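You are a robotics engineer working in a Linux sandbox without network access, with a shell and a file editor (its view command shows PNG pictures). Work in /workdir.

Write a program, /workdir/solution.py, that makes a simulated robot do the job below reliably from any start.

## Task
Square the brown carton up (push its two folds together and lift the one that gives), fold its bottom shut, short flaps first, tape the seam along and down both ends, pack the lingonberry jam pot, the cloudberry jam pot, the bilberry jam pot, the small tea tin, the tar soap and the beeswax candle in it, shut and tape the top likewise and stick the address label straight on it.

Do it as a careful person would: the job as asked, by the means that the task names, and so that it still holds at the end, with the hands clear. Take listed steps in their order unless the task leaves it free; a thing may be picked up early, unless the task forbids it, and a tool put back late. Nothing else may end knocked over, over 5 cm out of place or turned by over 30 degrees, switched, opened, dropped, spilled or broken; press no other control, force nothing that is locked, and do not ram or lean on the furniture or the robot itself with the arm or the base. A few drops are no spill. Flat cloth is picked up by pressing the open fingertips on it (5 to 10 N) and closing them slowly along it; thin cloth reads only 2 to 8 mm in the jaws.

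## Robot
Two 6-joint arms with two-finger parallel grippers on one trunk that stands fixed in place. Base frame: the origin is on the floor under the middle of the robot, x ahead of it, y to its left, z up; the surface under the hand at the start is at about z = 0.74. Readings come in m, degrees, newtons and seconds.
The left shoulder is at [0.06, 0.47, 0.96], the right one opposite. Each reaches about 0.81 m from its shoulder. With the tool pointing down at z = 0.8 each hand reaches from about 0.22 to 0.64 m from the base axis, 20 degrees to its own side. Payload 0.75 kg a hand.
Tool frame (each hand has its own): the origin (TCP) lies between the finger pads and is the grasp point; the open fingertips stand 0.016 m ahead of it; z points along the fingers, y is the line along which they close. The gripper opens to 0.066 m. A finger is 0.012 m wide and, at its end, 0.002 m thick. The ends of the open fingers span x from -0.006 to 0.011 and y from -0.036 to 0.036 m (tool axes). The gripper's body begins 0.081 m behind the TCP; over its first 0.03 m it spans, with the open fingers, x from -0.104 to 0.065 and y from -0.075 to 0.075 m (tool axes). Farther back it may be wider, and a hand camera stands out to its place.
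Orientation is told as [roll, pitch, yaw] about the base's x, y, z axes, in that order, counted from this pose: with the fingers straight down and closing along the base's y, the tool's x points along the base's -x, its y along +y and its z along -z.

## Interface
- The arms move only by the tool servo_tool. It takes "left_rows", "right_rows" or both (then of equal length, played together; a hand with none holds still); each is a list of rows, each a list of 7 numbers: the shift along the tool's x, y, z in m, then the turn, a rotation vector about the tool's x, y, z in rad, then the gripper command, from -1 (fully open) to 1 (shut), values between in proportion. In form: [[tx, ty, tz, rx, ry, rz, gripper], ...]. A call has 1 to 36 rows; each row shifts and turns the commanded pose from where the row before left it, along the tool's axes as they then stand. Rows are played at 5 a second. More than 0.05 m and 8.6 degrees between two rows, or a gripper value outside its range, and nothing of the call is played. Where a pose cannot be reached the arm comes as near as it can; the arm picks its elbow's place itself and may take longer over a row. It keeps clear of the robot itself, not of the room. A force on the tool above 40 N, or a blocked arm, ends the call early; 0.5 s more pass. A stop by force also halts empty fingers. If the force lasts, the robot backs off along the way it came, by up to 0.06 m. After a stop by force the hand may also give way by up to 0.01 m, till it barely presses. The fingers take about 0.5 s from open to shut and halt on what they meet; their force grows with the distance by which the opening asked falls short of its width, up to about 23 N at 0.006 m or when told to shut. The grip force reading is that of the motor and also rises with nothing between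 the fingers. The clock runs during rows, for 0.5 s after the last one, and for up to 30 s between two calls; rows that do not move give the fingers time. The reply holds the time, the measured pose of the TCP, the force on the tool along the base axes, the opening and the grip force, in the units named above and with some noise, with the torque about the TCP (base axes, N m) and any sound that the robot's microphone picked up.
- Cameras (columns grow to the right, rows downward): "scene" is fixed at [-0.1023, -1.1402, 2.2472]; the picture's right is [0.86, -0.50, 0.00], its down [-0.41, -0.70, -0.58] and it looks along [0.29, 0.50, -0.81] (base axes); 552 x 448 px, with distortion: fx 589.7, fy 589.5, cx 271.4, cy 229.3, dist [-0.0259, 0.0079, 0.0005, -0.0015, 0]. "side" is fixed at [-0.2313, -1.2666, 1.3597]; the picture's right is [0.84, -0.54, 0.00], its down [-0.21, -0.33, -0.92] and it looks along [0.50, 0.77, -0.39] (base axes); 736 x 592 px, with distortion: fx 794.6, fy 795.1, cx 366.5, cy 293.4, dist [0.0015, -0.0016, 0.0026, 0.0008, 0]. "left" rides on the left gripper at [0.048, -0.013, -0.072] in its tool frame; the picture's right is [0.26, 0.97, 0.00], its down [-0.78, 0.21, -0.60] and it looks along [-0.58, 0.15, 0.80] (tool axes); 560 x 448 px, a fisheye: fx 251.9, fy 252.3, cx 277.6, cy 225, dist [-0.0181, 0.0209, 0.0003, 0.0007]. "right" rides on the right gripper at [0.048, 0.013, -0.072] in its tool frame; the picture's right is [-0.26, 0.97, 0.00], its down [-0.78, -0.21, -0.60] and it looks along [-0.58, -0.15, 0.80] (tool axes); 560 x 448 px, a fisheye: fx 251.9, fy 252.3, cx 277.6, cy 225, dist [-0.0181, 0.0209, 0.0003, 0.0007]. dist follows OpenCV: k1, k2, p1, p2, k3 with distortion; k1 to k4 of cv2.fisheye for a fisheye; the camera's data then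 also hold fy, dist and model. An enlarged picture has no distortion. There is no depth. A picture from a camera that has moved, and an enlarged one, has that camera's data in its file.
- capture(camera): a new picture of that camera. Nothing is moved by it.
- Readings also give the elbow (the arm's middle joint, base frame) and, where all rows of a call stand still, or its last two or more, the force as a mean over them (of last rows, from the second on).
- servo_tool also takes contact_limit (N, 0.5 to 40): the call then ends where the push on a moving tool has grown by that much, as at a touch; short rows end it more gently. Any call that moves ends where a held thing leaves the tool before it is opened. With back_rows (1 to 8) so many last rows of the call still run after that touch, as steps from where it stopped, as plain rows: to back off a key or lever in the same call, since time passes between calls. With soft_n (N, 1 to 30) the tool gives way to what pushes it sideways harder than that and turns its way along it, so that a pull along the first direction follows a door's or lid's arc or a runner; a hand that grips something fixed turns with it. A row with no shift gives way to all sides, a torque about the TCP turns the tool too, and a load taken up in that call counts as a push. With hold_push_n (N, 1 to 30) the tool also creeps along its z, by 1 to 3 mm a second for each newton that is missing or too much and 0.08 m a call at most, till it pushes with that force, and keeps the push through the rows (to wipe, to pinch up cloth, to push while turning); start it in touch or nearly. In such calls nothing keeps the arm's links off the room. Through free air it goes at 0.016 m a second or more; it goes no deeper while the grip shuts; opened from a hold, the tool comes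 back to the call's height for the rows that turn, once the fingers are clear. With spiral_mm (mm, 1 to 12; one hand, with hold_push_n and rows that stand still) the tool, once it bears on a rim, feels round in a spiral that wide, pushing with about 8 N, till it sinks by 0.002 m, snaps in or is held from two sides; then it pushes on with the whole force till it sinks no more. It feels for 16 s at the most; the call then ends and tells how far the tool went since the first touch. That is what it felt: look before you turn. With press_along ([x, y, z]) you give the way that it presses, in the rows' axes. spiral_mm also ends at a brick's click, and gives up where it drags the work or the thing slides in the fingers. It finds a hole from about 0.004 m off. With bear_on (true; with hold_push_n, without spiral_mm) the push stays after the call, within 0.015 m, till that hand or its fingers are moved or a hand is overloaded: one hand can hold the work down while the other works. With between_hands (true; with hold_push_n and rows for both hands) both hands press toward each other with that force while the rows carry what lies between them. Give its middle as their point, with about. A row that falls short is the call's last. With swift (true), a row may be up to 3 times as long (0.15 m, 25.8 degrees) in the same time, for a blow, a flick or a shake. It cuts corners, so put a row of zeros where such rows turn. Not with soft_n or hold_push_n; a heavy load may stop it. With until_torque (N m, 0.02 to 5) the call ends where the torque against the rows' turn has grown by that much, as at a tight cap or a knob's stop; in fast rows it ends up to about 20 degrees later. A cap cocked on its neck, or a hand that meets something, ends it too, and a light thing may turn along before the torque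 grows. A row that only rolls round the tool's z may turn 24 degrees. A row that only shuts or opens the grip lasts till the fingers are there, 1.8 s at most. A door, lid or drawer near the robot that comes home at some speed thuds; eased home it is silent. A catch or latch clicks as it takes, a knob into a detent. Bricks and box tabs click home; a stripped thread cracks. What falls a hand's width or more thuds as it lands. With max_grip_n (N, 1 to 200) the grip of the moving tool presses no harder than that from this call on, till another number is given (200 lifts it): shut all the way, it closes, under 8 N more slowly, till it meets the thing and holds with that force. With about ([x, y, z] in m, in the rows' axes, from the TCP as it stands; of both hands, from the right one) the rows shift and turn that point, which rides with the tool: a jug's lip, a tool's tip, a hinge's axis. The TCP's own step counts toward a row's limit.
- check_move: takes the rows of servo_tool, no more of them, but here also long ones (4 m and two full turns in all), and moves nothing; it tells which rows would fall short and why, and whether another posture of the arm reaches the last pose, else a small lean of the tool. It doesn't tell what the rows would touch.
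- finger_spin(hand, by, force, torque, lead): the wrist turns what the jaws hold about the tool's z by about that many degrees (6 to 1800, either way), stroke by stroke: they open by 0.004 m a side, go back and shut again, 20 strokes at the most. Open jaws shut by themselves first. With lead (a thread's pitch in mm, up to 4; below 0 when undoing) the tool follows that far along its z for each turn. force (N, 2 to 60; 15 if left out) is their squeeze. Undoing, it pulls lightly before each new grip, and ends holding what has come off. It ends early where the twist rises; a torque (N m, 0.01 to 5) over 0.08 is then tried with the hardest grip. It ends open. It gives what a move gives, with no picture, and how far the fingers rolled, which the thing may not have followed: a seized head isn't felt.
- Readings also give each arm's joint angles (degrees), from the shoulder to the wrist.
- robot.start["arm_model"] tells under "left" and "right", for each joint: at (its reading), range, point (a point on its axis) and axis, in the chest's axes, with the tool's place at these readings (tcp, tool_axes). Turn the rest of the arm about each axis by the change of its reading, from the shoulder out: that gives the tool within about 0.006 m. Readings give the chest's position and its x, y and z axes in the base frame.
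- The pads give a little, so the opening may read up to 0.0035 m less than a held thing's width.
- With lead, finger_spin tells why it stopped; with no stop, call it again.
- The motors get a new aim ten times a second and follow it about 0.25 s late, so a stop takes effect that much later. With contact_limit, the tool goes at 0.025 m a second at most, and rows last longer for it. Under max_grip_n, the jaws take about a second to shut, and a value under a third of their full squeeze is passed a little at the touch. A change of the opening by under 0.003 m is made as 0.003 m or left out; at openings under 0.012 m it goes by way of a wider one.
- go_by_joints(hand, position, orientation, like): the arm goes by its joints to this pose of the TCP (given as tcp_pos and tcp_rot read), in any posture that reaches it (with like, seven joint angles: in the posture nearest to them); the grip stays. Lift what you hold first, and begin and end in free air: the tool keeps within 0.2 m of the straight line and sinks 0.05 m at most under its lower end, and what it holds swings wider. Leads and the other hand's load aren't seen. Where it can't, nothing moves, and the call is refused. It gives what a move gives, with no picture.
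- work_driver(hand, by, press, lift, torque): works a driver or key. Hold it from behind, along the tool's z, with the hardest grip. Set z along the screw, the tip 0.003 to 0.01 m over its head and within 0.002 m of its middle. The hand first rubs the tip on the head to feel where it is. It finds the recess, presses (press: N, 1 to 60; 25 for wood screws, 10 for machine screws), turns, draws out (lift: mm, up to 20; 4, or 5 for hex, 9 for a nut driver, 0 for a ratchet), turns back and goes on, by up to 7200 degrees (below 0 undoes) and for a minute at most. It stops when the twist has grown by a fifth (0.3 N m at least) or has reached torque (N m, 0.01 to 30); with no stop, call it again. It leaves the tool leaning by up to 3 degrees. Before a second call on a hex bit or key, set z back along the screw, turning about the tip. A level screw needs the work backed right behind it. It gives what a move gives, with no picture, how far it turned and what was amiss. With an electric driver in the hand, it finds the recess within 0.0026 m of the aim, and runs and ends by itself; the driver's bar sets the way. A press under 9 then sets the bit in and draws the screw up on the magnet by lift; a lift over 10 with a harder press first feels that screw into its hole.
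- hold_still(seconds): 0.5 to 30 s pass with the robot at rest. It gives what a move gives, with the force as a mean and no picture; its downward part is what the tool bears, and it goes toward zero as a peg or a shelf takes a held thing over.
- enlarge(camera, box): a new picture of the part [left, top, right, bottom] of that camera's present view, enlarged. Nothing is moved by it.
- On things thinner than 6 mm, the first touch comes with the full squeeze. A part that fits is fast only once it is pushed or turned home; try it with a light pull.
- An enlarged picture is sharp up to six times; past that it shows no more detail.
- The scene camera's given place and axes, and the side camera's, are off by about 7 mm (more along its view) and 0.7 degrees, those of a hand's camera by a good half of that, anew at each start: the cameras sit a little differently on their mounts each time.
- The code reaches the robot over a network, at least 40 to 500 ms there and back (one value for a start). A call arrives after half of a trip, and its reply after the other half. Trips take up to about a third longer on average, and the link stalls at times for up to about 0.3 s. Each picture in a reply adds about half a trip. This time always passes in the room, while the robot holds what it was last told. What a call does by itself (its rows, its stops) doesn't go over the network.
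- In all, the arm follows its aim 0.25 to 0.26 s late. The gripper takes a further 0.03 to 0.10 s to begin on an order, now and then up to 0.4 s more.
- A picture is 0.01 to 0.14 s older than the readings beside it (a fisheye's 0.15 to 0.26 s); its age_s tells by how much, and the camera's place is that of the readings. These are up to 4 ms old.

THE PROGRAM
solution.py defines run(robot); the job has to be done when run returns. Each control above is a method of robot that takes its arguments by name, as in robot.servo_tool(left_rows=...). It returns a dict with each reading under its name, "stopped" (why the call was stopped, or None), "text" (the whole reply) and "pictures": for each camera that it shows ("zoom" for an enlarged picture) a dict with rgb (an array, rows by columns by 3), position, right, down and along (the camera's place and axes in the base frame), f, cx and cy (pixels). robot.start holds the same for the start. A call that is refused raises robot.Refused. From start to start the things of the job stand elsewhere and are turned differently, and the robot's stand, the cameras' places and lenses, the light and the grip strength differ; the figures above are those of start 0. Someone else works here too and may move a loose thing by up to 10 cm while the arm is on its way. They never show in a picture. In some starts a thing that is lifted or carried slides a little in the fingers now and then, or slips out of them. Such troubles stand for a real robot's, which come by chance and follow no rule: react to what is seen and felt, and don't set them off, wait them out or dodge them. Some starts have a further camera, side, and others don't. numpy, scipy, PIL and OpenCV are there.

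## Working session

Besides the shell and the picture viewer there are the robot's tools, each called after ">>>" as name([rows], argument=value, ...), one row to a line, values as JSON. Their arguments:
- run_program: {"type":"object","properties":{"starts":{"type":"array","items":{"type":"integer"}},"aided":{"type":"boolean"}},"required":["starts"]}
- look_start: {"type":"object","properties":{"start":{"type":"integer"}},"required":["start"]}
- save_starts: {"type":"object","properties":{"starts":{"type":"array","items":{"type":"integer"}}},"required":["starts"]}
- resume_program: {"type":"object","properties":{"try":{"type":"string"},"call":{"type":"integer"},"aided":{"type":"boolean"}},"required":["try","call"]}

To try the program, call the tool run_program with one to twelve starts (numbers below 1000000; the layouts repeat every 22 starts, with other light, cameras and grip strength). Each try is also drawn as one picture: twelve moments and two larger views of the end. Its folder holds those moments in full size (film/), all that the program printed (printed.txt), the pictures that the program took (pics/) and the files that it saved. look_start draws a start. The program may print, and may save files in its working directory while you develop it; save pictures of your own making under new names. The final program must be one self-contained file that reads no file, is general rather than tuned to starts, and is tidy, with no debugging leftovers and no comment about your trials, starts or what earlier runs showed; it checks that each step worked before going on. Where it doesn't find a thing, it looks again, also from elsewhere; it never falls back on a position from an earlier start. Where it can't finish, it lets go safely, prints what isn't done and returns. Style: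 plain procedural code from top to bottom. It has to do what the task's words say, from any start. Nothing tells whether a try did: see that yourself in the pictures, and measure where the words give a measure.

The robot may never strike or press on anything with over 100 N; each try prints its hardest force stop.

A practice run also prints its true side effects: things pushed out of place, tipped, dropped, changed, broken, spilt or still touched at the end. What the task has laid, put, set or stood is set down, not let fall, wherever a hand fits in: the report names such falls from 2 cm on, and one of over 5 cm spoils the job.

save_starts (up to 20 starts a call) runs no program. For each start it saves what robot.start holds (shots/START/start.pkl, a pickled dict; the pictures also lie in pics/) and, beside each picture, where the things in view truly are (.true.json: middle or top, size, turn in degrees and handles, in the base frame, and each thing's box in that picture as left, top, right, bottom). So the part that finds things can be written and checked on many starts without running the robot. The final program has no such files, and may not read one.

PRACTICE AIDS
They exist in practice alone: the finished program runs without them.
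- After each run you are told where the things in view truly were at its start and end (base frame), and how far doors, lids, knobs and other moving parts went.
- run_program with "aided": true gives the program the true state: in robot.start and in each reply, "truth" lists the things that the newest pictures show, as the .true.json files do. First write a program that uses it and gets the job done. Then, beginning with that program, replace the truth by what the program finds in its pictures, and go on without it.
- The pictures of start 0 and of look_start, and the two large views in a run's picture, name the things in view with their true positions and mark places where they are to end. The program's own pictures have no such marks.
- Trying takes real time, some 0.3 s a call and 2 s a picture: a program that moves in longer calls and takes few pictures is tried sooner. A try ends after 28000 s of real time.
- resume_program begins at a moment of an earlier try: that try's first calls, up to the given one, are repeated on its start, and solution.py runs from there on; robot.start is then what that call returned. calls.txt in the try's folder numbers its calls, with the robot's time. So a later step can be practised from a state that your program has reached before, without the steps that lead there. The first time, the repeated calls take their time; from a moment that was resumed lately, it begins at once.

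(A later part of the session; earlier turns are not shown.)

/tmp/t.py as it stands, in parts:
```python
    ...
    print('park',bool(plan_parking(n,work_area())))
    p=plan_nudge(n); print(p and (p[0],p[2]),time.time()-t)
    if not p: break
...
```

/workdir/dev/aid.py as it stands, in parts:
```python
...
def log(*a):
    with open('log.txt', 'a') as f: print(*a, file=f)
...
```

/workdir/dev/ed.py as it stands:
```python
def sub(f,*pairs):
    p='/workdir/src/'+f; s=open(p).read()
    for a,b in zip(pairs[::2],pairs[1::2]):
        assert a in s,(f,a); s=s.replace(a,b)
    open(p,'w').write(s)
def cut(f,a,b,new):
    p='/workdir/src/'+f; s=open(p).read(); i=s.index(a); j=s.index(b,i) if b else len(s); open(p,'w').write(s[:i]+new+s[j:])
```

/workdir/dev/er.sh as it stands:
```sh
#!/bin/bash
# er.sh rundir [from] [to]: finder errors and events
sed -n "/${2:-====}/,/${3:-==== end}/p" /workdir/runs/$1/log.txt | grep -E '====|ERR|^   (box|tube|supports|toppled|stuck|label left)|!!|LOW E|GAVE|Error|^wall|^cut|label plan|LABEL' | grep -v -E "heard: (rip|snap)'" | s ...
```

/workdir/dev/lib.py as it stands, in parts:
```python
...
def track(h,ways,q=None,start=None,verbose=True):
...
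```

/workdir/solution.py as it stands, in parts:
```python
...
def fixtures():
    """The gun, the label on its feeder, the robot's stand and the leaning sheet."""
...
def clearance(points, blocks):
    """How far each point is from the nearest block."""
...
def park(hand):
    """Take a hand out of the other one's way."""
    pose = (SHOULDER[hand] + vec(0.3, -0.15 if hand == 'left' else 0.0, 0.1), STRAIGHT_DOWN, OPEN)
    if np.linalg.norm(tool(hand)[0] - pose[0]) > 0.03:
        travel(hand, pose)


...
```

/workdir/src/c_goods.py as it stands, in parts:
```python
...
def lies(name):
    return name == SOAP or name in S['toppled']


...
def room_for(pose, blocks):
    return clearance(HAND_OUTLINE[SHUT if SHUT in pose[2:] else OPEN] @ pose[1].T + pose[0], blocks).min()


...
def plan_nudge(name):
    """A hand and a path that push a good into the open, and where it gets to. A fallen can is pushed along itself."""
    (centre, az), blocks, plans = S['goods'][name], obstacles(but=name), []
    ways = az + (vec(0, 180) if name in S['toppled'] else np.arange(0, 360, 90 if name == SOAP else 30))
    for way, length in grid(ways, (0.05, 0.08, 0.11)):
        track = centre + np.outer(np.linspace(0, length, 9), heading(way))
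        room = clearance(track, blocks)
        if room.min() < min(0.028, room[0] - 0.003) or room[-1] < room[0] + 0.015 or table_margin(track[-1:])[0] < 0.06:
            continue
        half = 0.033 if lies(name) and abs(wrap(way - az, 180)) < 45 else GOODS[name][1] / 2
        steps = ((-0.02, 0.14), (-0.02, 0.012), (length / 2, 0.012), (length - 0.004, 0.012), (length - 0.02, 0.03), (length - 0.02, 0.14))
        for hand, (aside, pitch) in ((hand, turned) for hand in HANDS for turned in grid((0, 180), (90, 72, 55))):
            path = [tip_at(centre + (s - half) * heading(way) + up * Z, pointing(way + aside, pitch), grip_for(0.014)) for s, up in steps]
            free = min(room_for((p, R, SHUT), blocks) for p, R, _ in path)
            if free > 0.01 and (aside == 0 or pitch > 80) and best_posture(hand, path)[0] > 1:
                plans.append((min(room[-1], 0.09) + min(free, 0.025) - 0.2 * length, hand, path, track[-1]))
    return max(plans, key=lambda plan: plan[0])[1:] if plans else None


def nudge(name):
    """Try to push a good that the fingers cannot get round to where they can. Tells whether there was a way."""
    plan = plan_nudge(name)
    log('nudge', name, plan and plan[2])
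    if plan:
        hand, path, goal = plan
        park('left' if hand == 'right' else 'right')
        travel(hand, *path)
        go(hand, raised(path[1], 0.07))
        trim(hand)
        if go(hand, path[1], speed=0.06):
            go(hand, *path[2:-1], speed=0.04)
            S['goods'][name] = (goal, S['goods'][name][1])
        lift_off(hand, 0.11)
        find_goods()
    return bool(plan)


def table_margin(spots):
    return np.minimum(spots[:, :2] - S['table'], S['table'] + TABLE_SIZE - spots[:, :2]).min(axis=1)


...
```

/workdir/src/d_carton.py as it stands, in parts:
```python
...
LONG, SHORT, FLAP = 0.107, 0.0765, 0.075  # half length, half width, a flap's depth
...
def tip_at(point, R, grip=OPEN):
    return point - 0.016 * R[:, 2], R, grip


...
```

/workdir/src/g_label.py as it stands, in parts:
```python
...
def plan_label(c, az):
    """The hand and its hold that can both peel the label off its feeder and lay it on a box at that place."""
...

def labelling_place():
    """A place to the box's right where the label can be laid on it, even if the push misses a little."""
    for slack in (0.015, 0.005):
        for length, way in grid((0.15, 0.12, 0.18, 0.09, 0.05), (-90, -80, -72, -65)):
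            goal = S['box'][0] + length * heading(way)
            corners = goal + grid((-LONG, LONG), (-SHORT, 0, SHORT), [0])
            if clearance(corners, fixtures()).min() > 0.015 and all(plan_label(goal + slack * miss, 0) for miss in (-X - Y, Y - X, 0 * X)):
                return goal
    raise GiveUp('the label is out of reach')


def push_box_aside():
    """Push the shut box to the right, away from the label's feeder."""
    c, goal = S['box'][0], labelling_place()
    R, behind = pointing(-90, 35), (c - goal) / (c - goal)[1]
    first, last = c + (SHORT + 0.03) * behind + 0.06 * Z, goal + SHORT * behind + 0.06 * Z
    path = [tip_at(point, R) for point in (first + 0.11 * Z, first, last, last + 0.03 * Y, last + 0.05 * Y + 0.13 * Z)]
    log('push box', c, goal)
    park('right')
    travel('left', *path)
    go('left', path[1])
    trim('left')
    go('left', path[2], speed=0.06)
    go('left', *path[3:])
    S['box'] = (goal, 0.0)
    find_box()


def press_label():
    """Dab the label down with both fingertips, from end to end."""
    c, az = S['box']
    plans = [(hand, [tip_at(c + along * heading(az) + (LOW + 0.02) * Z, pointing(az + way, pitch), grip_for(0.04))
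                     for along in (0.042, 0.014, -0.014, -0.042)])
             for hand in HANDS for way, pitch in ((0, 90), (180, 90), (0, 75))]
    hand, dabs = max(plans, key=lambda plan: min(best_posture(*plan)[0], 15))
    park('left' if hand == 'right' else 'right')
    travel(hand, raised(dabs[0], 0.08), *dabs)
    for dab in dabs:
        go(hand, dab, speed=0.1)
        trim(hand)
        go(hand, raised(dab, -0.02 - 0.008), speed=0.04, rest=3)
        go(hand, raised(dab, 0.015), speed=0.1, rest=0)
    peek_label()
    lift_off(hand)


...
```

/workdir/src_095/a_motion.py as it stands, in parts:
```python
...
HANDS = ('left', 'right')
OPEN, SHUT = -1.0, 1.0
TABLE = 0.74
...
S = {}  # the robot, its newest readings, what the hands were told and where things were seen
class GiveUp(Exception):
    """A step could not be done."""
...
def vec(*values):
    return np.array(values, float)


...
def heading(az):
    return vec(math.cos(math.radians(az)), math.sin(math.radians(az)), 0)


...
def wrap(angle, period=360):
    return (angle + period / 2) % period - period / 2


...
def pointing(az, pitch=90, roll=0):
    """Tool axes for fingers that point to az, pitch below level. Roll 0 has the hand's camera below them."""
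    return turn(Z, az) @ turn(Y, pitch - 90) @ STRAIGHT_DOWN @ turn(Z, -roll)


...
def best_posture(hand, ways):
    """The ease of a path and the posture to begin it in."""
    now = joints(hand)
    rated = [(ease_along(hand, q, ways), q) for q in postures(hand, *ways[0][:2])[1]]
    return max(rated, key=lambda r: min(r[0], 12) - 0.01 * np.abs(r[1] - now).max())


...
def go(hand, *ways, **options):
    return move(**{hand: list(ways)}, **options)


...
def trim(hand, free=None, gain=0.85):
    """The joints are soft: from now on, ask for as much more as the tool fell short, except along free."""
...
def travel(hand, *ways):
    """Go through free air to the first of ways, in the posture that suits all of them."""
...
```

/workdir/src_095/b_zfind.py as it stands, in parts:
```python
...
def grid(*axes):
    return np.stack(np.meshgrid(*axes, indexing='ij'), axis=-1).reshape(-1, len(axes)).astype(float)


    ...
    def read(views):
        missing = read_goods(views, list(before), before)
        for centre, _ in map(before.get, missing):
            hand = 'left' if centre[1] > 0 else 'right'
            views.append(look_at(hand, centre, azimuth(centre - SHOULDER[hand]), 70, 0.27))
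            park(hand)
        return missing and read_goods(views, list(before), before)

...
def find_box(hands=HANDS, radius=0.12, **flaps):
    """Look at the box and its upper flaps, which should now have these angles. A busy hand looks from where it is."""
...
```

```bash
cd /workdir && cat > /tmp/e.py <<'E'
exec(open('/workdir/dev/ed.py').read())
cut('c_goods.py',"        if room.min() < min(0.028, room[0] - 0.003)","    return max(plans, key=lambda plan: plan[0])[1:]",'''        if room.min() < min(0.026, room[0]) - 0.004 or room[-1] < room[0] + 0.015 or table_margin(track[-1:])[0] < 0.06:
            continue
        half = 0.04 if lies(name) and abs(wrap(way - az, 180)) < 45 else 0.03
        steps = ((-0.02, 0.14), (-0.02, 0.012), (length / 3, 0.012), (length / 1.5, 0.012), (length, 0.012), (length - 0.02, 0.03))
        for R in (pointing(*turned) for turned in grid(range(0, 360, 20), (85, 70, 55, 42))):
            path = [tip_at(centre + (s - half) * heading(way) + up * Z, R, SHUT) for s, up in steps]
            low_touch = R[:, 2] @ heading(way) > (0 if lies(name) else 0.45)  # a can that is pushed high up falls over
            free = min(room_for(pose, blocks) for pose in path) if low_touch else 0
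            plans += [(min(room[-1], 0.09) + 2 * min(free, 0.025) - 0.2 * length, hand, path, track[-1])
                      for hand in HANDS if free > 0.008 and best_posture(hand, path)[0] > 1]
''')
sub('c_goods.py',"            go(hand, *path[2:-1], speed=0.04)","            go(hand, *path[2:], speed=0.04)")
E
python3 /tmp/e.py; sed -i '/^(centre,az),blocks/,$d' /tmp/t.py; sed -i 's/print(p and (p\[0\],p\[2\])/print(p and (p[0],p[2],p[1][0][1][:,2])/' /tmp/t.py; python3 /tmp/t.py
```

```text
park False
('right', array([0.403, 0.088, 0.74 ]), array([ 0.439,  0.369, -0.819])) 0.2731800079345703
park True
None 0.3718106746673584
```

```bash
cd /workdir && PEEK=label python3 dev/mk.py 'clear_work_area' 095_start48 124
```

```text
/workdir/runs/095_start48 29 124
```

>>> resume_program(try="095_start48", call=124, aided=true)

```text
start 48: the program ran to its end; ended at 351 s after 84 calls; force stops 0; side effects: none; picture: runs/096_start48/film.png
truly, at the start (base frame, m): brown carton middle [0.429, -0.24, 0.742], turned -86.0 degrees; lingonberry jam pot middle [0.429, 0.048, 0.771], turned 14.0 degrees; brown carton inside top [0.387, -0.243, 0.818], turned -86.0 degrees; cloudberry jam pot middle [0.343, 0.161, 0.771], turned -66.0 degrees; bilberry jam pot middle [0.479, 0.16, 0.771], turned 138.0 degrees; small tea tin middle [0.445, 0.278, 0.774], turned 19.0 degrees; tar soap middle [0.314, 0.086, 0.753], turned -7.0 degrees; beeswax candle middle [0.415, -0.06, 0.769], turned -37.0 degrees; address label middle [0.545, 0.032, 0.815], turned -110.0 degrees; brown carton left bottom flap middle [0.345, -0.215, 0.748], turned to 0.0 degrees (shut 90.0, open 0.0); brown carton left wall middle [0.427, -0.21, 0.748], turned to 2.0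 degrees (shut 90.0, open 0.0); brown carton front bottom flap middle [0.343, -0.245, 0.742], turned to 0.0 degrees (shut 90.0, open 0.0); brown carton left top flap middle [0.509, -0.205, 0.748], turned to 0.0 degrees (shut 90.0, open 0.0); brown carton front top flap middle [0.515, -0.234, 0.742], turned to 0.0 degrees (shut 90.0, open 0.0); brown carton back bottom flap middle [0.353, -0.395, 0.751], turned to 0.0 degrees (shut 90.0, open 0.0); brown carton back wall middle [0.439, -0.39, 0.751], turned to 178.0 degrees (shut 90.0, open 0.0)
truly, at the end (base frame, m): brown carton middle [0.429, -0.24, 0.742], turned -86.0 degrees; lingonberry jam pot middle [0.574, -0.716, 0.764], turned -38.0 degrees; brown carton inside top [0.387, -0.243, 0.818], turned -86.0 degrees; cloudberry jam pot middle [0.345, 0.239, 0.771], turned -81.0 degrees; bilberry jam pot middle [0.535, 0.181, 0.771], turned 123.0 degrees; small tea tin middle [0.445, 0.278, 0.774], turned 19.0 degrees; tar soap middle [0.306, -0.739, 0.753], turned 8.0 degrees; beeswax candle middle [0.472, -0.722, 0.769], turned -22.0 degrees; address label middle [0.545, 0.032, 0.815], turned -110.0 degrees; red tape gun middle [0.484, -0.602, 0.769], turned 8.0 degrees; brown carton right top flap middle [0.523, -0.414, 0.744], turned to -0.0 degrees (shut 90.0, open 0.0); brown carton right wall middle [0.441, -0.42, 0.744], turned to 2.0 degrees (shut 90.0, open 0.0); brown carton back top flap middle [0.525, -0.384, 0.751], turned to 0.0 degrees (shut 90.0, open 0.0); brown carton back wall middle [0.439, -0.39, 0.751], turned to 178.0 degrees (shut 90.0, open 0.0); brown carton right bottom flap middle [0.358, -0.425, 0.744], turned to -0.0 degrees (shut 90.0, open 0.0); brown carton back bottom flap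 middle [0.353, -0.395, 0.751], turned to 0.0 degrees (shut 90.0, open 0.0)
truly, parts that move: brown carton left bottom flap turns from 90 (shut) to 0 (open) degrees: 0 at the start, 0 to 0 on the way, 0 at the end; brown carton left wall turns from 90 (shut) to 0 (open) degrees: 2 at the start, 2 to 2 on the way, 2 at the end; brown carton front bottom flap turns from 90 (shut) to 0 (open) degrees: 0 at the start, 0 to 0 on the way, 0 at the end; brown carton left top flap turns from 90 (shut) to 0 (open) degrees: 0 at the start, 0 to 0 on the way, 0 at the end; brown carton front top flap turns from 90 (shut) to 0 (open) degrees: 0 at the start, 0 to 0 on the way, 0 at the end; brown carton back bottom flap turns from 90 (shut) to 0 (open) degrees: 0 at the start, 0 to 0 on the way, 0 at the end; brown carton back wall turns from 90 (shut) to 0 (open) degrees: 178 at the start, 178 to 178 on the way, 178 at the end; brown carton right bottom flap turns from 90 (shut) to 0 (open) degrees: -0 at the start, -0 to -0 on the way, -0 at the end
```

```bash
cd /workdir; bash dev/er.sh 096_start48 | cut -c1-1100; grep -E "nudge" runs/096_start48/log.txt | sed -E 's/ +/ /g; s/ b \[[^]]*\]//; s/ j .*//' | cut -c1-130; PEEK=label python3 dev/mk.py 'stick_label' 095_start46 770
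```

```text
==== clear_work_area 124 t208| supports {'tar so': .94, 'lingon': .67, 'cloudb': .9, 'bilber': .85, 'small ': .93, 'beeswa': .85}| toppled? lingonberry jam pot .05 .7049559162956451 [.461 .049 64.349] .8818021764527672| goods tar -0,+2,-.2 | ling +0,+2 TILT 90 | clou -1,+2 | bilb +1,+1 | smal +1,+2 | bees -1,-0 cpu 18| supports {'tar so': .95, 'lingon': .62, 'cloudb': .95, 'bilber': .82, 'small ': .94, 'beeswa': .84}| toppled? lingonberry jam pot .05 .690435799709113 [.446 -.048 98.296] .8882283549124647| goods tar +0,+3,+0.1 | ling +1,+1 TILT 90 | clou +0,+0 | bilb +2,-0 | smal +1,+1 | bees -1,+1 cpu 18| good ling +5,+2 TILT 90| good ling +2,+2 TILT 90
== end 208 t351|
nudge lingonberry jam pot [0.402 0.088 0.74 ]
[126] t212 T nudge:1204 r p [ 0.482 -0.064 0.889] e [-2 0 -4] [-1 0 0] F [1 1 4] gap 0
[127] t213 nudge:1205 r p [ 0.483 -0.064 0.83 ] e [ 0 0 -5] [0 1 0] F [1 1 4] gap 0
[128] t215 nudge:1207 r p [ 0.482 -0.065 0.766] e [-2 -2 0] [0 0 0] F [1 1 4] gap 0
[129] t220 nudge:1208 r p [0.423 0.024 0.762] e [ -4 -6 -22] [-2 1 0] F [ 7 13 -7] gap 0
nudge lingonberry jam pot [ 0.413 -0.051 0.74 ]
[162] t272 T nudge:1204 l p [0.478 0.11 0.886] e [-5 4 -9] [1 1 0] F [-8 8 1] gap 0
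[163] t273 nudge:1205 l p [0.482 0.108 0.834] e [-1 2 -3] [0 0 0] F [-1 0 3] gap 0
[164] t275 nudge:1207 l p [0.481 0.108 0.763] e [-1 2 -4] [0 1 0] F [-3 3 4] gap 0
[165] t280 nudge:1208 l p [0.431 0.01 0.762] e [ -4 3 -23] [1 1 0] F [ 9 -13 -7] gap 0
/workdir/runs/095_start46 770 770
```

>>> resume_program(try="095_start46", call=770, aided=true)

```text
start 46: the program ran to its end; ended at 1493 s after 72 calls; force stops 0; side effects: none; picture: runs/097_start46/film.png
truly, at the start (base frame, m): brown carton middle [0.341, -0.328, 0.742], turned -5.0 degrees; lingonberry jam pot middle [0.535, -0.13, 0.771], turned -99.0 degrees; brown carton inside top [0.338, -0.37, 0.818], turned -5.0 degrees; cloudberry jam pot middle [0.344, -0.113, 0.771], turned -146.0 degrees; bilberry jam pot middle [0.382, -0.026, 0.771], turned -110.0 degrees; small tea tin middle [0.3, 0.042, 0.774], turned 50.0 degrees; tar soap middle [0.398, 0.158, 0.753], turned 53.0 degrees; beeswax candle middle [0.415, 0.076, 0.769], turned -7.0 degrees; address label middle [0.51, -0.021, 0.815], turned -89.0 degrees; brown carton left wall middle [0.311, -0.325, 0.748], turned to 2.0 degrees (shut 90.0, open 0.0); brown carton left bottom flap middle [0.304, -0.407, 0.748], turned to 0.0 degrees (shut 90.0, open 0.0); brown carton front bottom flap middle [0.334, -0.414, 0.742], turned to 0.0 degrees (shut 90.0, open 0.0); brown carton left top flap middle [0.318, -0.243, 0.748], turned to 0.0 degrees (shut 90.0, open 0.0); brown carton front top flap middle [0.348, -0.242, 0.742], turned to 0.0 degrees (shut 90.0, open 0.0); label feeder middle [0.536, -0.021, 0.777], turned -89.0 degrees; brown carton back wall middle [0.49, -0.34, 0.751], turned to 178.0 degrees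 (shut 90.0, open 0.0)
truly, at the end (base frame, m): brown carton middle [0.323, -0.241, 0.79], turned 1.0 degrees; lingonberry jam pot middle [0.395, -0.347, 0.779], turned 142.0 degrees; brown carton inside top [0.325, -0.318, 0.748], turned 1.0 degrees; cloudberry jam pot middle [0.257, -0.348, 0.779], turned 48.0 degrees; bilberry jam pot middle [0.396, -0.285, 0.779], turned -81.0 degrees; small tea tin middle [0.252, -0.285, 0.781], turned -157.0 degrees; tar soap middle [0.326, -0.286, 0.756], turned 91.0 degrees; beeswax candle middle [0.329, -0.355, 0.772], turned -113.0 degrees; address label middle [0.328, -0.307, 0.84], turned -88.0 degrees; brown carton back top flap middle [0.331, -0.357, 0.838], turned to 90.2 degrees (shut 90.0, open 0.0); brown carton right top flap middle [0.396, -0.318, 0.834], turned to 89.9 degrees (shut 90.0, open 0.0); brown carton back wall middle [0.331, -0.395, 0.79], turned to 92.0 degrees (shut 90.0, open 0.0); brown carton left top flap middle [0.259, -0.318, 0.834], turned to 89.9 degrees (shut 90.0, open 0.0); brown carton front top flap middle [0.324, -0.279, 0.838], turned to 90.2 degrees (shut 90.0, open 0.0); brown carton right wall middle [0.434, -0.316, 0.79], turned to 88.0 degrees (shut 90.0, open 0.0); red tape gun middle [0.427, -0.618, 0.769], turned 16.0 degrees
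truly, parts that move: brown carton left wall turns from 90 (shut) to 0 (open) degrees: 2 at the start, 2 to 135 on the way, 88 at the end; brown carton left bottom flap turns from 90 (shut) to 0 (open) degrees: 0 at the start, 0 to 108.3 on the way, 89.7 at the end; brown carton front bottom flap turns from 90 (shut) to 0 (open) degrees: 0 at the start, -9.5 to 90.3 on the way, 90 at the end; brown carton left top flap turns from 90 (shut) to 0 (open) degrees: 0 at the start, 0 to 106.7 on the way, 89.9 at the end; brown carton front top flap turns from 90 (shut) to 0 (open) degrees: 0 at the start, -7.5 to 90.3 on the way, 90.2 at the end; brown carton back wall turns from 90 (shut) to 0 (open) degrees: 178 at the start, 45 to 178 on the way, 92 at the end; brown carton back bottom flap turns from 90 (shut) to 0 (open) degrees: 0 at the start, -4.6 to 90.3 on the way, 90 at the end; brown carton right bottom flap turns from 90 (shut) to 0 (open) degrees: -0 at the start, -0.1 to 110.4 on the way, 89.7 at the end
```

```bash
cd /workdir; grep -E "label plan|push box|ERR|pinched|label on|stuck|LABEL|!!|push_box_aside:" runs/097_start46/log.txt | sed -E 's/ +/ /g; s/ b \[[^]]*\]//; s/ j .*//; s/0\././g' | cut -c1-130
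```

```text
label plan None
push box [ .331 -.116 .74 ] [ .357 -.264 .74 ]
[772] t1371 T push_box_aside:2264 l p [.314 .004 .916] e [ 2 1 -3] [0 0 0] F [0 0 3] gap 66
[773] t1372 push_box_aside:2265 l p [.309 .008 .805] e [-3 5 -4] [1 0 0] F [-3 2 4] gap 66
[774] t1376 push_box_aside:2267 l p [ .35 -.171 .798] e [ 7 4 -11] [1 0 0] F [-8 15 5] gap 66
[775] t1378 push_box_aside:2268 l p [ .343 -.128 .913] e [ 0 -4 -26] [1 1 0] F [ 7 -12 -5] gap 66
 ERR find_box -7,+3,+.2 tilt 90 f100/? n89/90 l71/90 r87/90 at [ .318 -.263] 0 cpu 4
label plan None
push box [ .318 -.263 .74 ] [ .368 -.372 .74 ]
 LOW EASE (travel) -25 left push_box_aside:2264
[783] t1395 T push_box_aside:2264 l p [ .264 -.139 .907] e [ -4 4 -12] [1 1 0] F [-5 10 2] gap 66
[784] t1397 push_box_aside:2265 l p [ .265 -.142 .804] e [-2 2 -6] [1 0 0] F [1 0 3] gap 66
 LOW EASE -25 left push_box_aside:2267
[785] !! ['left hand out of reach, approached as far as the arm can: row 8 (row 8: joint 2 at its end (1 is at the shoulder); shor
[785] t1399 push_box_aside:2267 l p [ .312 -.22 .797] e [0 0 0] [0 0 0] F [-9 18 6] gap 66
 LOW EASE -13 left push_box_aside:2268
[786] !! ['left hand out of reach, approached as far as the arm can: row 1 (row 1: joint 2 at its end (1 is at the shoulder); shor
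[786] t1400 push_box_aside:2268 l p [ .312 -.22 .797] e [0 0 0] [0 0 0] F [-9 19 6] gap 66
 ERR find_box -7,+4,+.5 tilt 90 f86/? n87/90 l74/90 r80/90 at [ .324 -.311] 1 cpu 4
label plan None
push box [ .324 -.311 .74 ] [ .34 -.358 .74 ]
 LOW EASE (travel) -15 left push_box_aside:2264
[794] t1416 T push_box_aside:2264 l p [ .285 -.187 .905] e [ -5 4 -14] [ 2 1 -1] F [-6 13 3] gap 66
[795] t1418 push_box_aside:2265 l p [ .286 -.187 .799] e [ -3 4 -10] [1 1 0] F [-2 4 4] gap 66
 LOW EASE -15 left push_box_aside:2267
[796] !! ['left hand out of reach, approached as far as the arm can: row 4 (row 4: joint 2 at its end (1 is at the shoulder); shor
[796] t1419 push_box_aside:2267 l p [ .305 -.223 .797] e [0 0 0] [0 0 0] F [-9 19 6] gap 66
 LOW EASE -9 left push_box_aside:2268
[797] !! ['left hand out of reach, approached as far as the arm can: row 1 (row 1: joint 2 at its end (1 is at the shoulder); shor
[797] t1420 push_box_aside:2268 l p [ .307 -.223 .799] e [0 0 0] [0 0 0] F [-9 19 6] gap 66
 ERR find_box -2,+4,-.0 tilt 90 f100/? n82/90 l104/90 r94/90 at [ .329 -.314] 1 cpu 5
label plan ('right', (38, -20, -90))
 ERR still_there label +2,-7,-.1 cpu 0
 label on feeder [ .511 -.025 .999] .9101638431406299
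 pinched .0
 label on feeder [ .476 -.032 -19.149] .20996718476905546
 LABEL [.339, -.303, .886] -89.0 48 [.845, .927] True
 LABEL [.333, -.307, .851] -89.0 1 [.84, .863] True
 LABEL [.328, -.307, .84] -88.0 0 [.84, .841] True
 stuck [ .337 -.307 2.412] .9079875898200417
```

```bash
cd /workdir && cat > /tmp/e.py <<'E'
exec(open('/workdir/dev/ed.py').read())
cut('g_label.py','def labelling_place():','def press_label():','''def labelling_place():
    """A place to the box's right or ahead of it where the label can be laid on it, even if the pushes miss a little."""
    c = S['box'][0]
    for slack in (0.015, 0.005):
        for ahead, y in grid((0, 0.025, 0.045, 0.065), (-0.265, -0.24, -0.215)):
            goal = vec(c[0] + ahead, y if y < c[1] - 0.015 else c[1], TABLE)
            room = clearance(goal + grid((-LONG, LONG), (-SHORT, 0, SHORT), [0]), fixtures()).min()
            if room > 0.015 and all(plan_label(goal + slack * miss, 0) for miss in (-X - Y, Y - X, 0 * X)):
                return goal
    raise GiveUp('the label is out of reach')


def push_box(hand, way, half, length, pitches):
    """Push the shut box squarely by the wall that is half away from its middle."""
    c, d = S['box'][0], heading(way)
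    first, last = c - (half + 0.028) * d + 0.06 * Z, c + (length - half) * d + 0.06 * Z
    points = (first + 0.11 * Z, first, last, last - 0.025 * d, last - 0.025 * d + 0.13 * Z)
    paths = [[tip_at(point, pointing(way, pitch)) for point in points] for pitch in pitches]
    path = max(paths, key=lambda ways: min(best_posture(hand, ways)[0], 5))
    log('push box', hand, c, length)
    park('left' if hand == 'right' else 'right')
    travel(hand, *path)
    go(hand, path[1], speed=0.1)
    trim(hand)
    go(hand, path[2], speed=0.06)
    go(hand, *path[3:])
    S['box'] = (c + length * d, 0.0)


def push_box_aside():
    ahead, left, _ = labelling_place() - S['box'][0]
    if left:
        push_box('left', -90, SHORT, -left, [35])
    if ahead:
        push_box('right', 0, LONG, ahead, [72, 80, 88])
    find_box()


''')
E
python3 /tmp/e.py; bash dev/dryall.sh | cut -c1-170 | sed 's/label plan //g'; V=1 python3 dev/dry.py 2 5 | grep -E "push box|NEAR.*push_box|LOW.*push_box"
```

```text
0 cpu 8 M8 P2 | None | ('right', (38, 0, 90)) |  659 t1384
1 cpu 5 M8 P1 | None | ('right', (38, 0, -90)) |  628 t1340
2 cpu 10 M8 P3 | None | ('right', (38, 0, 90)) |  691 t1427 21:12:59 | NEAR fix r place_carton 11 | NEAR fix r lift_tube
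3 cpu 12 M7 P1 | None | ('right', (38, 0, -90)) |  617 t1320
4 cpu 6 M8 P2 | ('left', (38, 0, 90)) |  652 t1353 21:13:16 | NEAR fix r lift_tube
5 cpu 7 M6 P2 | None | ('right', (38, 0, 90)) |  634 t1339 21:13:23 | NEAR fix r lift_tube
6 cpu 7 M7 P2 | ('left', (30, 0, 90)) |  646 t1345
7 cpu 6 M6 P2 | None | ('right', (38, 0, -90)) |  627 t1325
8 cpu 9 M9 P2 | None | ('right', (38, 0, -90)) |  668 t1393
9 cpu 5 M7 P1 | ('left', (38, 20, 90)) |  613 t1291
10 cpu 6 M7 P2 | None | ('right', (38, 20, 90)) |  645 t1358 21:13:55 | NEAR fix r place_carton
11 cpu 7 M8 P1 | ('left', (38, 0, 90)) |  625 t1291
12 cpu 5 M8 P2 | ('left', (30, 0, 90)) |  656 t1358
13 cpu 6 M9 P2 | None | ('right', (38, 20, 90)) |  669 t1409
14 cpu 7 M8 P1 | ('left', (38, 0, 90)) |  625 t1312
15 cpu 8 M8 P2 | None | ('right', (38, 0, 90)) |  663 t1380
16 cpu 5 M8 P2 | ('left', (30, 35, 90)) |  652 t1360 21:13:12 | E r pick_up -2 | E r carry -2
17 cpu 5 M7 P2 | ('left', (38, 35, 90)) |  642 t1340
18 cpu 6 M8 P1 | ('left', (30, 0, 90)) |  629 t1326
19 cpu 9 M7 P2 | ('left', (30, 35, 90)) |  643 t1351 21:13:33 | NEAR fix r place_carton
20 cpu 5 M8 P2 | None | ('right', (38, 0, 90)) |  664 t1369 21:13:38 | NEAR small r place_carton 0 | NEAR fix r lift_tube
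21 cpu 6 M8 P1 | None | ('right', (38, 0, 90)) |  635 t1356
push box left [ 0.33  -0.115  0.74 ] 0.15000000000000002
push box right [ 0.33  -0.265  0.74 ] 0.025000000000000022
push box left [ 0.34  -0.115  0.74 ] 0.15000000000000002
```

```bash
cd /workdir; ls; wc -l src/*; cat dev/mk.py; cat dev/ALL
```

```text
__pycache__
dev
pics
runs
shots
solution.py
src
src_085
src_086
src_091
src_092
src_094
src_095
start0
v
   324 src/a_motion.py
   313 src/b_see.py
   325 src/b_zfind.py
   398 src/c_goods.py
   495 src/d_carton.py
   251 src/e_tape.py
    87 src/f_flip.py
   156 src/g_label.py
    41 src/z_run.py
  2390 total
# mk.py 'stage;stage' [run call] : builds solution.py = src/*.py + dev/aid.py + dev/x.py ; mk.py final : src only, dev calls stripped
import sys,glob,os,re,pickle,json
src='\n\n'.join(open(f).read() for f in sorted(glob.glob('/workdir/src/*.py')))
if sys.argv[1]!='final':
    res=None
    if len(sys.argv)>2:
        d,=glob.glob(f'/workdir/runs/{sys.argv[2] if chr(95) in sys.argv[2] else sys.argv[2]+chr(42)}'); n=int(sys.argv[3])
        k=max(k for k in (int(f.split('_')[-1][:-3]) for f in glob.glob(d+'/state_*.pk')) if k<=n); s,dev=pickle.load(open(f'{d}/state_{k}.pk','rb'))
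        if k<n:
            P=[(int(os.path.basename(f).split('_')[0][1:]),f) for f in glob.glob(d+'/p[0-9]*.json')]; P=sorted(p for p in P if k<p[0]<=n+int(os.environ.get('AHEAD',0)))
            if P: s.update({a:pickle.loads(bytes.fromhex(b)) for a,b in json.load(open(P[-1][1]))['S'].items()})
            dev['n']=n; dev['sync']=True
        res=pickle.dumps((s,dev)); print(d,k,n)
    src+=open('/workdir/dev/aid.py').read()+'\n'+open('/workdir/dev/x.py').read()+open('/workdir/dev/exp.py').read()+f"\nSTAGES={sys.argv[1].split(';')!r}\nRESUME={res!r}\nPEEK={os.environ.get('PEEK','')!r}\n"
else:
    src=re.sub(r'(?m)^ *(log|peek\w*)\(.*\)\n','',src)
open(os.environ.get('OUT','/workdir/solution.py'),'w').write(src)
survey;clear_work_area;square_up;stand_up;shut_flaps;tape_seam;turn_over;pack;shut_top;tape_seam;stick_label
```

```bash
cd /workdir; python3 dev/mk.py final && python3 -m py_compile solution.py && wc solution.py && grep -n "log(\|peek\|truth\|aided\|open(" solution.py | head -20; python3 -m pyflakes solution.py 2>&1 | head -30; cat src/z_run.py
```

```text
  2366  15415 113242 solution.py
329:COLOURS = {  # ranges of log(red / green), log(green / blue) and log brightness
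380:    return np.log(cv2.GaussianBlur(view['rgb'].astype(np.float32), (0, 0), 0.9) + 10)
1515:def pop_open(height):
1607:        pop_open(height)
python3.13: No module named pyflakes
# ---------------------------------------------------------------- the job

def let_go():
    """Take the hands off the work, put the gun back and park them."""
    for hand in HANDS:
        if tool(hand)[0][2] < 1:
            if not (hand == 'right' and S.get('gun in hand')):
                set_grip(hand, OPEN)
            lift_off(hand, 0.12)
    if S.get('gun in hand') and holding_gun():
        go('right', roller_pose(-0.05, -0.2, 0.07, 10))
        put_gun_back()
    for hand in HANDS:
        park(hand)


def shut_top():
    S['box place'] = S['top place']
    park('left')
    splay_flaps(['left', 'right'])  # so that the short ones pass between them
    find_box()
    shut_flaps()


def run(robot):
    begin(robot)
    steps = [('finding the things', survey), ('making room', clear_work_area), ('squaring the carton up', square_up),
             ('standing it up', stand_up), ('folding its bottom shut', shut_flaps), ('taping its bottom', tape_seam),
             ('turning it over', turn_over), ('packing it', pack), ('folding its top shut', shut_top),
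             ('taping its top', tape_seam), ('labelling it', stick_label)]
    try:
        while steps:
            steps[0][1]()
            del steps[0]
        print('The box is packed, taped and labelled.')
    except (GiveUp, robot.Refused) as trouble:
        print(f'Stopped: {trouble}. Not done: ' + ', '.join(name for name, _ in steps) + '.')
    try:
        let_go()
    except (GiveUp, robot.Refused) as trouble:
        print(f'The hands could not be parked: {trouble}.')
```

```bash
cd /workdir; cat src/a_motion.py
```

```text
"""Squares up a flat carton, seals its bottom, packs it, seals its top and labels it."""
import math

import cv2
import numpy as np
from scipy.linalg import block_diag
from scipy.optimize import linear_sum_assignment
from scipy.spatial.transform import Rotation

X, Y, Z = np.eye(3)
HANDS = ('left', 'right')
OPEN, SHUT = -1.0, 1.0
TABLE = 0.74
STRAIGHT_DOWN = np.diag([-1.0, 1.0, -1.0])
SHOULDER = {'left': np.array([0.06, 0.47, 0.96]), 'right': np.array([0.06, -0.47, 0.96])}
UPPER_ARM, FOREARM, WRIST_TO_TCP = 0.3058, 0.3, 0.1997
JOINT_LOW = np.array([-175, -100, -5, -172, -100, -172])
JOINT_HIGH = np.array([175, 68, 160, 172, 122, 172])
JOINT_SIGN = {'left': np.array([-1, 1, 1, -1, 1, -1]), 'right': np.ones(6)}

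S = {}  # the robot, its newest readings, what the hands were told and where things were seen


class GiveUp(Exception):
    """A step could not be done."""


# ---------------------------------------------------------------- geometry

def vec(*values):
    return np.array(values, float)


def unit(v):
    return v / np.linalg.norm(v)


def heading(az):
    return vec(math.cos(math.radians(az)), math.sin(math.radians(az)), 0)


def axes_of(az):
    return heading(az), heading(az + 90)


def sloping(direction, degrees):
    return math.cos(math.radians(degrees)) * direction + math.sin(math.radians(degrees)) * Z


def azimuth(v):
    return float(np.degrees(np.arctan2(v[1], v[0])))


def wrap(angle, period=360):
    return (angle + period / 2) % period - period / 2


def spin(rotvec):
    return cv2.Rodrigues(np.asarray(rotvec, float))[0]


def rotvec_of(R):
    return cv2.Rodrigues(R)[0].ravel()


def turn(axis, degrees):
    return spin(axis * math.radians(degrees))


def pointing(az, pitch=90, roll=0):
    """Tool axes for fingers that point to az, pitch below level. Roll 0 has the hand's camera below them."""
    return turn(Z, az) @ turn(Y, pitch - 90) @ STRAIGHT_DOWN @ turn(Z, -roll)


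def grip_for(gap):
    return float(np.clip(1 - gap / 0.033, OPEN, SHUT))


def raised(pose, by):
    return (pose[0] + by * Z, *pose[1:])


def between(a, b, steps):
    """The poses from a (left out) to b."""
    rv = rotvec_of(a[1].T @ b[1])
    return [(a[0] + (b[0] - a[0]) * k / steps, a[1] @ spin(rv * k / steps)) for k in range(1, steps + 1)]


def steps_for(a, b, length, degrees):
    angle = np.degrees(np.linalg.norm(rotvec_of(a[1].T @ b[1])))
    return max(1, int(np.ceil(max(np.linalg.norm(b[0] - a[0]) / length, angle / degrees) - 1e-6)))


# ---------------------------------------------------------------- the arms

def postures(hand, p, R):
    """The wrist's distance from the shoulder and the two sets of joint angles that reach a pose."""
    x, y, z = (p - WRIST_TO_TCP * R[:, 2] - SHOULDER[hand]).tolist()
    reach = math.sqrt(x * x + y * y + z * z)
    m = min(max(reach, 0.05), UPPER_ARM + FOREARM - 1e-4)
    waist, rise = math.atan2(y, x), math.atan2(z, math.hypot(x, y))
    lift = rise + math.acos((UPPER_ARM ** 2 + m * m - FOREARM ** 2) / (2 * UPPER_ARM * m))
    slope = math.acos((FOREARM ** 2 + m * m - UPPER_ARM ** 2) / (2 * FOREARM * m)) - rise
    cw, sw, cs, ss = math.cos(waist), math.sin(waist), math.cos(slope), math.sin(slope)
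    M = (np.array([[cw * cs, sw * cs, -ss], [-sw, cw, 0], [cw * ss, sw * ss, cs]]) @ R).tolist()
    bend, twist = math.atan2(math.hypot(M[1][2], M[2][2]), M[0][2]), math.atan2(M[1][2], -M[2][2])
    ct, st = math.cos(twist), math.sin(twist)
    roll = math.atan2(math.sin(bend) * M[0][1] + math.cos(bend) * (ct * M[2][1] - st * M[1][1]), ct * M[1][1] + st * M[2][1])
    waist, lift, slope, twist, bend, roll = map(math.degrees, (waist, lift, slope, twist, bend, roll))
    arm = [waist, 78.8 - lift, slope + 11.2 + lift]
    return reach, np.array([arm + [twist, bend, roll], arm + [wrap(twist + 180), -bend, wrap(roll + 180)]])


def pose_of(hand, q):
    """The tool's pose at these joint angles."""
    lift = 78.8 - q[1]
    slope = q[2] - 11.2 - lift
    wrist = SHOULDER[hand] + UPPER_ARM * sloping(heading(q[0]), lift) + FOREARM * sloping(heading(q[0]), -slope)
    R = turn(Z, q[0]) @ turn(Y, slope) @ turn(X, q[3]) @ turn(Y, q[4]) @ turn(X, q[5]) @ np.c_[-Z, Y, X]
    return wrist + WRIST_TO_TCP * R[:, 2], R


def nearest_posture(hand, p, R, like):
    reach, options = postures(hand, p, R)
    changes = wrap(options - like)
    return reach, like + changes[np.abs(changes).sum(axis=1).argmin()]


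def ease(reach, q):
    """How far a posture is from the joints' ends, full stretch and a straight wrist, in about degrees."""
    return min((0.6 - reach) * 500, np.minimum(q - JOINT_LOW, JOINT_HIGH - q).min(), abs(q[4]) - 9)


def in_reach(hand, pose, reach=0.585):
    """A pose, drawn toward the shoulder at its height as far as the arm's length asks."""
    x, y, z = pose[0] - WRIST_TO_TCP * pose[1][:, 2] - SHOULDER[hand]
    excess = max(0, 1 - math.sqrt(max(reach ** 2 - z * z, 0.01)) / math.hypot(x, y))
    return (pose[0] - excess * vec(x, y, 0), *pose[1:])


def ease_along(hand, q, ways):
    """The least ease on the path through ways, for an arm that starts in posture q."""
    least = 90.0
    for a, b in zip([ways[0]] + list(ways), ways):
        for p, R in between(a, b, steps_for(a, b, 0.04, 10)):
            reach, q = nearest_posture(hand, p, R, q)
            least = min(least, ease(reach, q))
    return least


def best_posture(hand, ways):
    """The ease of a path and the posture to begin it in."""
    now = joints(hand)
    rated = [(ease_along(hand, q, ways), q) for q in postures(hand, *ways[0][:2])[1]]
    return max(rated, key=lambda r: min(r[0], 12) - 0.01 * np.abs(r[1] - now).max())


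def call(name, **args):
    reply = getattr(S['robot'], name)(**args)
    if 'left_tcp_pos' in reply:
        S['now'] = reply
    S['heard'] += ' '.join(line for line in reply['text'].split('\n') if line.startswith('heard'))
    return reply


def joints(hand):
    return np.delete(np.array(S['now'][hand + '_joint angles'], float), 2) * JOINT_SIGN[hand]


def read_tool(hand):
    R = Rotation.from_euler('xyz', S['now'][hand + '_tcp_rot'], degrees=True).as_matrix()
    return np.array(S['now'][hand + '_tcp_pos'], float), R @ STRAIGHT_DOWN


def offset_pose(hand, pose, q, offsets):
    """Where a pose that rides on the hand gets to when the arm's joints and its foot are off by offsets."""
    (p0, R0), (p1, R1) = pose_of(hand, q), pose_of(hand, q + offsets[:6])
    return p1 + R1 @ R0.T @ (pose[0] - p0) + offsets[6:9], R1 @ R0.T @ pose[1]


def tool(hand):
    """The tool's true pose, as far as the pictures have shown how the readings err."""
    return offset_pose(hand, read_tool(hand), joints(hand), S['offsets'][hand])


def as_read(hand, pose, q):
    """What the readings say when the tool truly is at a pose, in posture q."""
    return offset_pose(hand, pose, q, -S['offsets'][hand])


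def gap(hand):
    return S['now'][hand + '_finger_gap']


def reset_aim(hand, aim, told):
    S['aim'][hand], S['told'][hand], S['bias'][hand] = aim, told, np.zeros(6)


def move(left=None, right=None, speed=0.15, rate=38, rest=1, **options):
    """Lead the hands through lists of (position, axes[, grip]). Tells whether they were not stopped."""
    ways = {h: w for h, w in zip(HANDS, (left, right)) if w}
    rows, q = {h: [] for h in ways}, {h: joints(h) for h in ways}
    for i in range(max(map(len, ways.values()))):
        goals = {}
        for h, w in ways.items():
            p, R, *grip = w[min(i, len(w) - 1)]
            for pose in between(S['aim'][h], (p, R), steps_for(S['aim'][h], (p, R), 0.04, 10)):
                q[h] = nearest_posture(h, *pose, q[h])[1]
            S['aim'][h] = (p, R)
            S['grip'][h] = grip[0] if grip else S['grip'][h]
            p, R = as_read(h, (p, R), q[h])
            goals[h] = (p + S['bias'][h][:3], spin(S['bias'][h][3:]) @ R)
        steps = max(steps_for(S['told'][h], goals[h], speed / 5, rate / 5) for h in ways)
        for h in ways:
            for p, R in between(S['told'][h], goals[h], steps):
                p0, R0 = S['told'][h]
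                rows[h].append([*map(float, R0.T @ (p - p0)), *map(float, rotvec_of(R0.T @ R)), S['grip'][h]])
                S['told'][h] = (p, R)
    for h in ways:
        rows[h] += [[0.0] * 6 + [S['grip'][h]]] * rest
    for i in range(0, max(map(len, rows.values())), 36):
        reply = call('servo_tool', **{h + '_rows': r[i:i + 36] for h, r in rows.items()}, **options)
        if reply['stopped'] or 'out of reach' in reply['text']:
            for h in ways:
                reset_aim(h, tool(h), read_tool(h))
            return False
    return True


def go(hand, *ways, **options):
    return move(**{hand: list(ways)}, **options)


def shift(hand, *offsets, **options):
    """Move the aim by offsets, each counted from where it is now."""
    p, R = S['aim'][hand]
    return go(hand, *[(p + d, R) for d in offsets], **options)


def set_grip(hand, grip, rest=4):
    return go(hand, (*S['aim'][hand], grip), rest=rest)


def press_down(hand, push, offset, **options):
    """Move by an offset while the robot keeps a downward push. The aim follows as the tool creeps down."""
    p, R = S['aim'][hand]
    done = go(hand, (p + offset, R), hold_push_n=push, press_along=(R.T @ -Z).tolist(), **options)
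    crept = tool(hand)[0][2] - S['aim'][hand][0][2]
    S['aim'][hand], S['told'][hand] = raised(S['aim'][hand], crept), raised(S['told'][hand], crept)
    return done


def let_up(hand, by=0.06):
    """Lift a hand that has pressed down. The robot aimed deeper than it was told, so the lag is taken anew."""
    if shift(hand, by * Z, speed=0.1):
        trim(hand, gain=1)


def trim(hand, free=None, gain=0.85):
    """The joints are soft: from now on, ask for as much more as the tool fell short, except along free."""
    (p, R), (q, Q) = S['aim'][hand], tool(hand)
    short = p - q
    if free is not None:
        short -= free * (short @ free)
    S['bias'][hand] = S['bias'][hand] + gain * np.r_[short, rotvec_of(R @ Q.T)]


def detour(hand, goal, q):
    """By how much to rise first and to come down last, so that a move by the joints clears what stands on the table."""
    blocks, now, rated = obstacles(), S['aim'][hand], []
    wanted = min(0.05, room_for(now, blocks) - 0.008, room_for(goal, blocks) - 0.008)
    for up, down in ((0, 0), (0.06, 0), (0, 0.06), (0.06, 0.06), (0.12, 0), (0, 0.12), (0.12, 0.06), (0.06, 0.12), (0.12, 0.12), (0.2, 0.12), (0.12, 0.2)):
        ends = []
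        for pose, like, by in ((now, joints(hand), up), (goal, q, down)):
            reach, options = postures(hand, *raised(pose, by)[:2])
            nearest = options[np.abs(options - like).sum(axis=1).argmin()]
            ends += [nearest] if by == 0 or ease(reach, nearest) > 0 else []
        if len(ends) == 2:
            room = min(room_for(pose_of(hand, ends[0] + s * (ends[1] - ends[0])), blocks) for s in np.linspace(0.05, 0.95, 15))
            rated.append((room, up, down))
            if room > wanted:
                break
    return max(rated)[1:]


def swing_to(hand, pose, q):
    """Go by the joints to a pose, in the posture nearest to q. Tells whether there was a way."""
    told = as_read(hand, pose, nearest_posture(hand, *pose, q)[1])
    rpy = Rotation.from_matrix(told[1] @ STRAIGHT_DOWN).as_euler('xyz', degrees=True)
    try:
        call('go_by_joints', hand=hand, position=told[0].tolist(), orientation=rpy.tolist(),
             like=np.insert(q * JOINT_SIGN[hand], 2, 0).tolist())
    except S['robot'].Refused:
        return False
    reset_aim(hand, pose, told)
    return True


def travel(hand, *ways):
    """Go through free air to the first of ways, in the posture that suits all of them."""
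    q = best_posture(hand, ways)[1]
    up, down = detour(hand, ways[0][:2], q) if 'goods' in S else (0, 0)
    if up:
        shift(hand, up * Z, rest=0)
    if len(ways[0]) > 2 and ways[0][2] != S['grip'][hand]:
        set_grip(hand, ways[0][2], rest=0)
    goal = raised(ways[0], down)[:2]
    if not swing_to(hand, goal, q):
        start, options = joints(hand), postures(hand, *goal)[1]
        end = options[np.abs(options - q).sum(axis=1).argmin()]
        for part in (start + s * (end - start) for s in (1 / 3, 2 / 3, 1)):
            part[4] = math.copysign(max(abs(part[4]), 8), part[4])
            if not swing_to(hand, pose_of(hand, part), part):
                raise GiveUp(f'the {hand} arm finds no way')
    if down:
        go(hand, ways[0])


def begin(robot):
    S.update(robot=robot, now=robot.start, heard='', aim={}, told={}, bias={}, grip={h: OPEN for h in HANDS},
             offsets={h: np.zeros(15) for h in HANDS}, doubt=first_doubt(), tone=dict.fromkeys(HANDS, TABLE_TONE),
             flaps=dict(ALL_OPEN))
    for hand in HANDS:
        reset_aim(hand, tool(hand), read_tool(hand))
```

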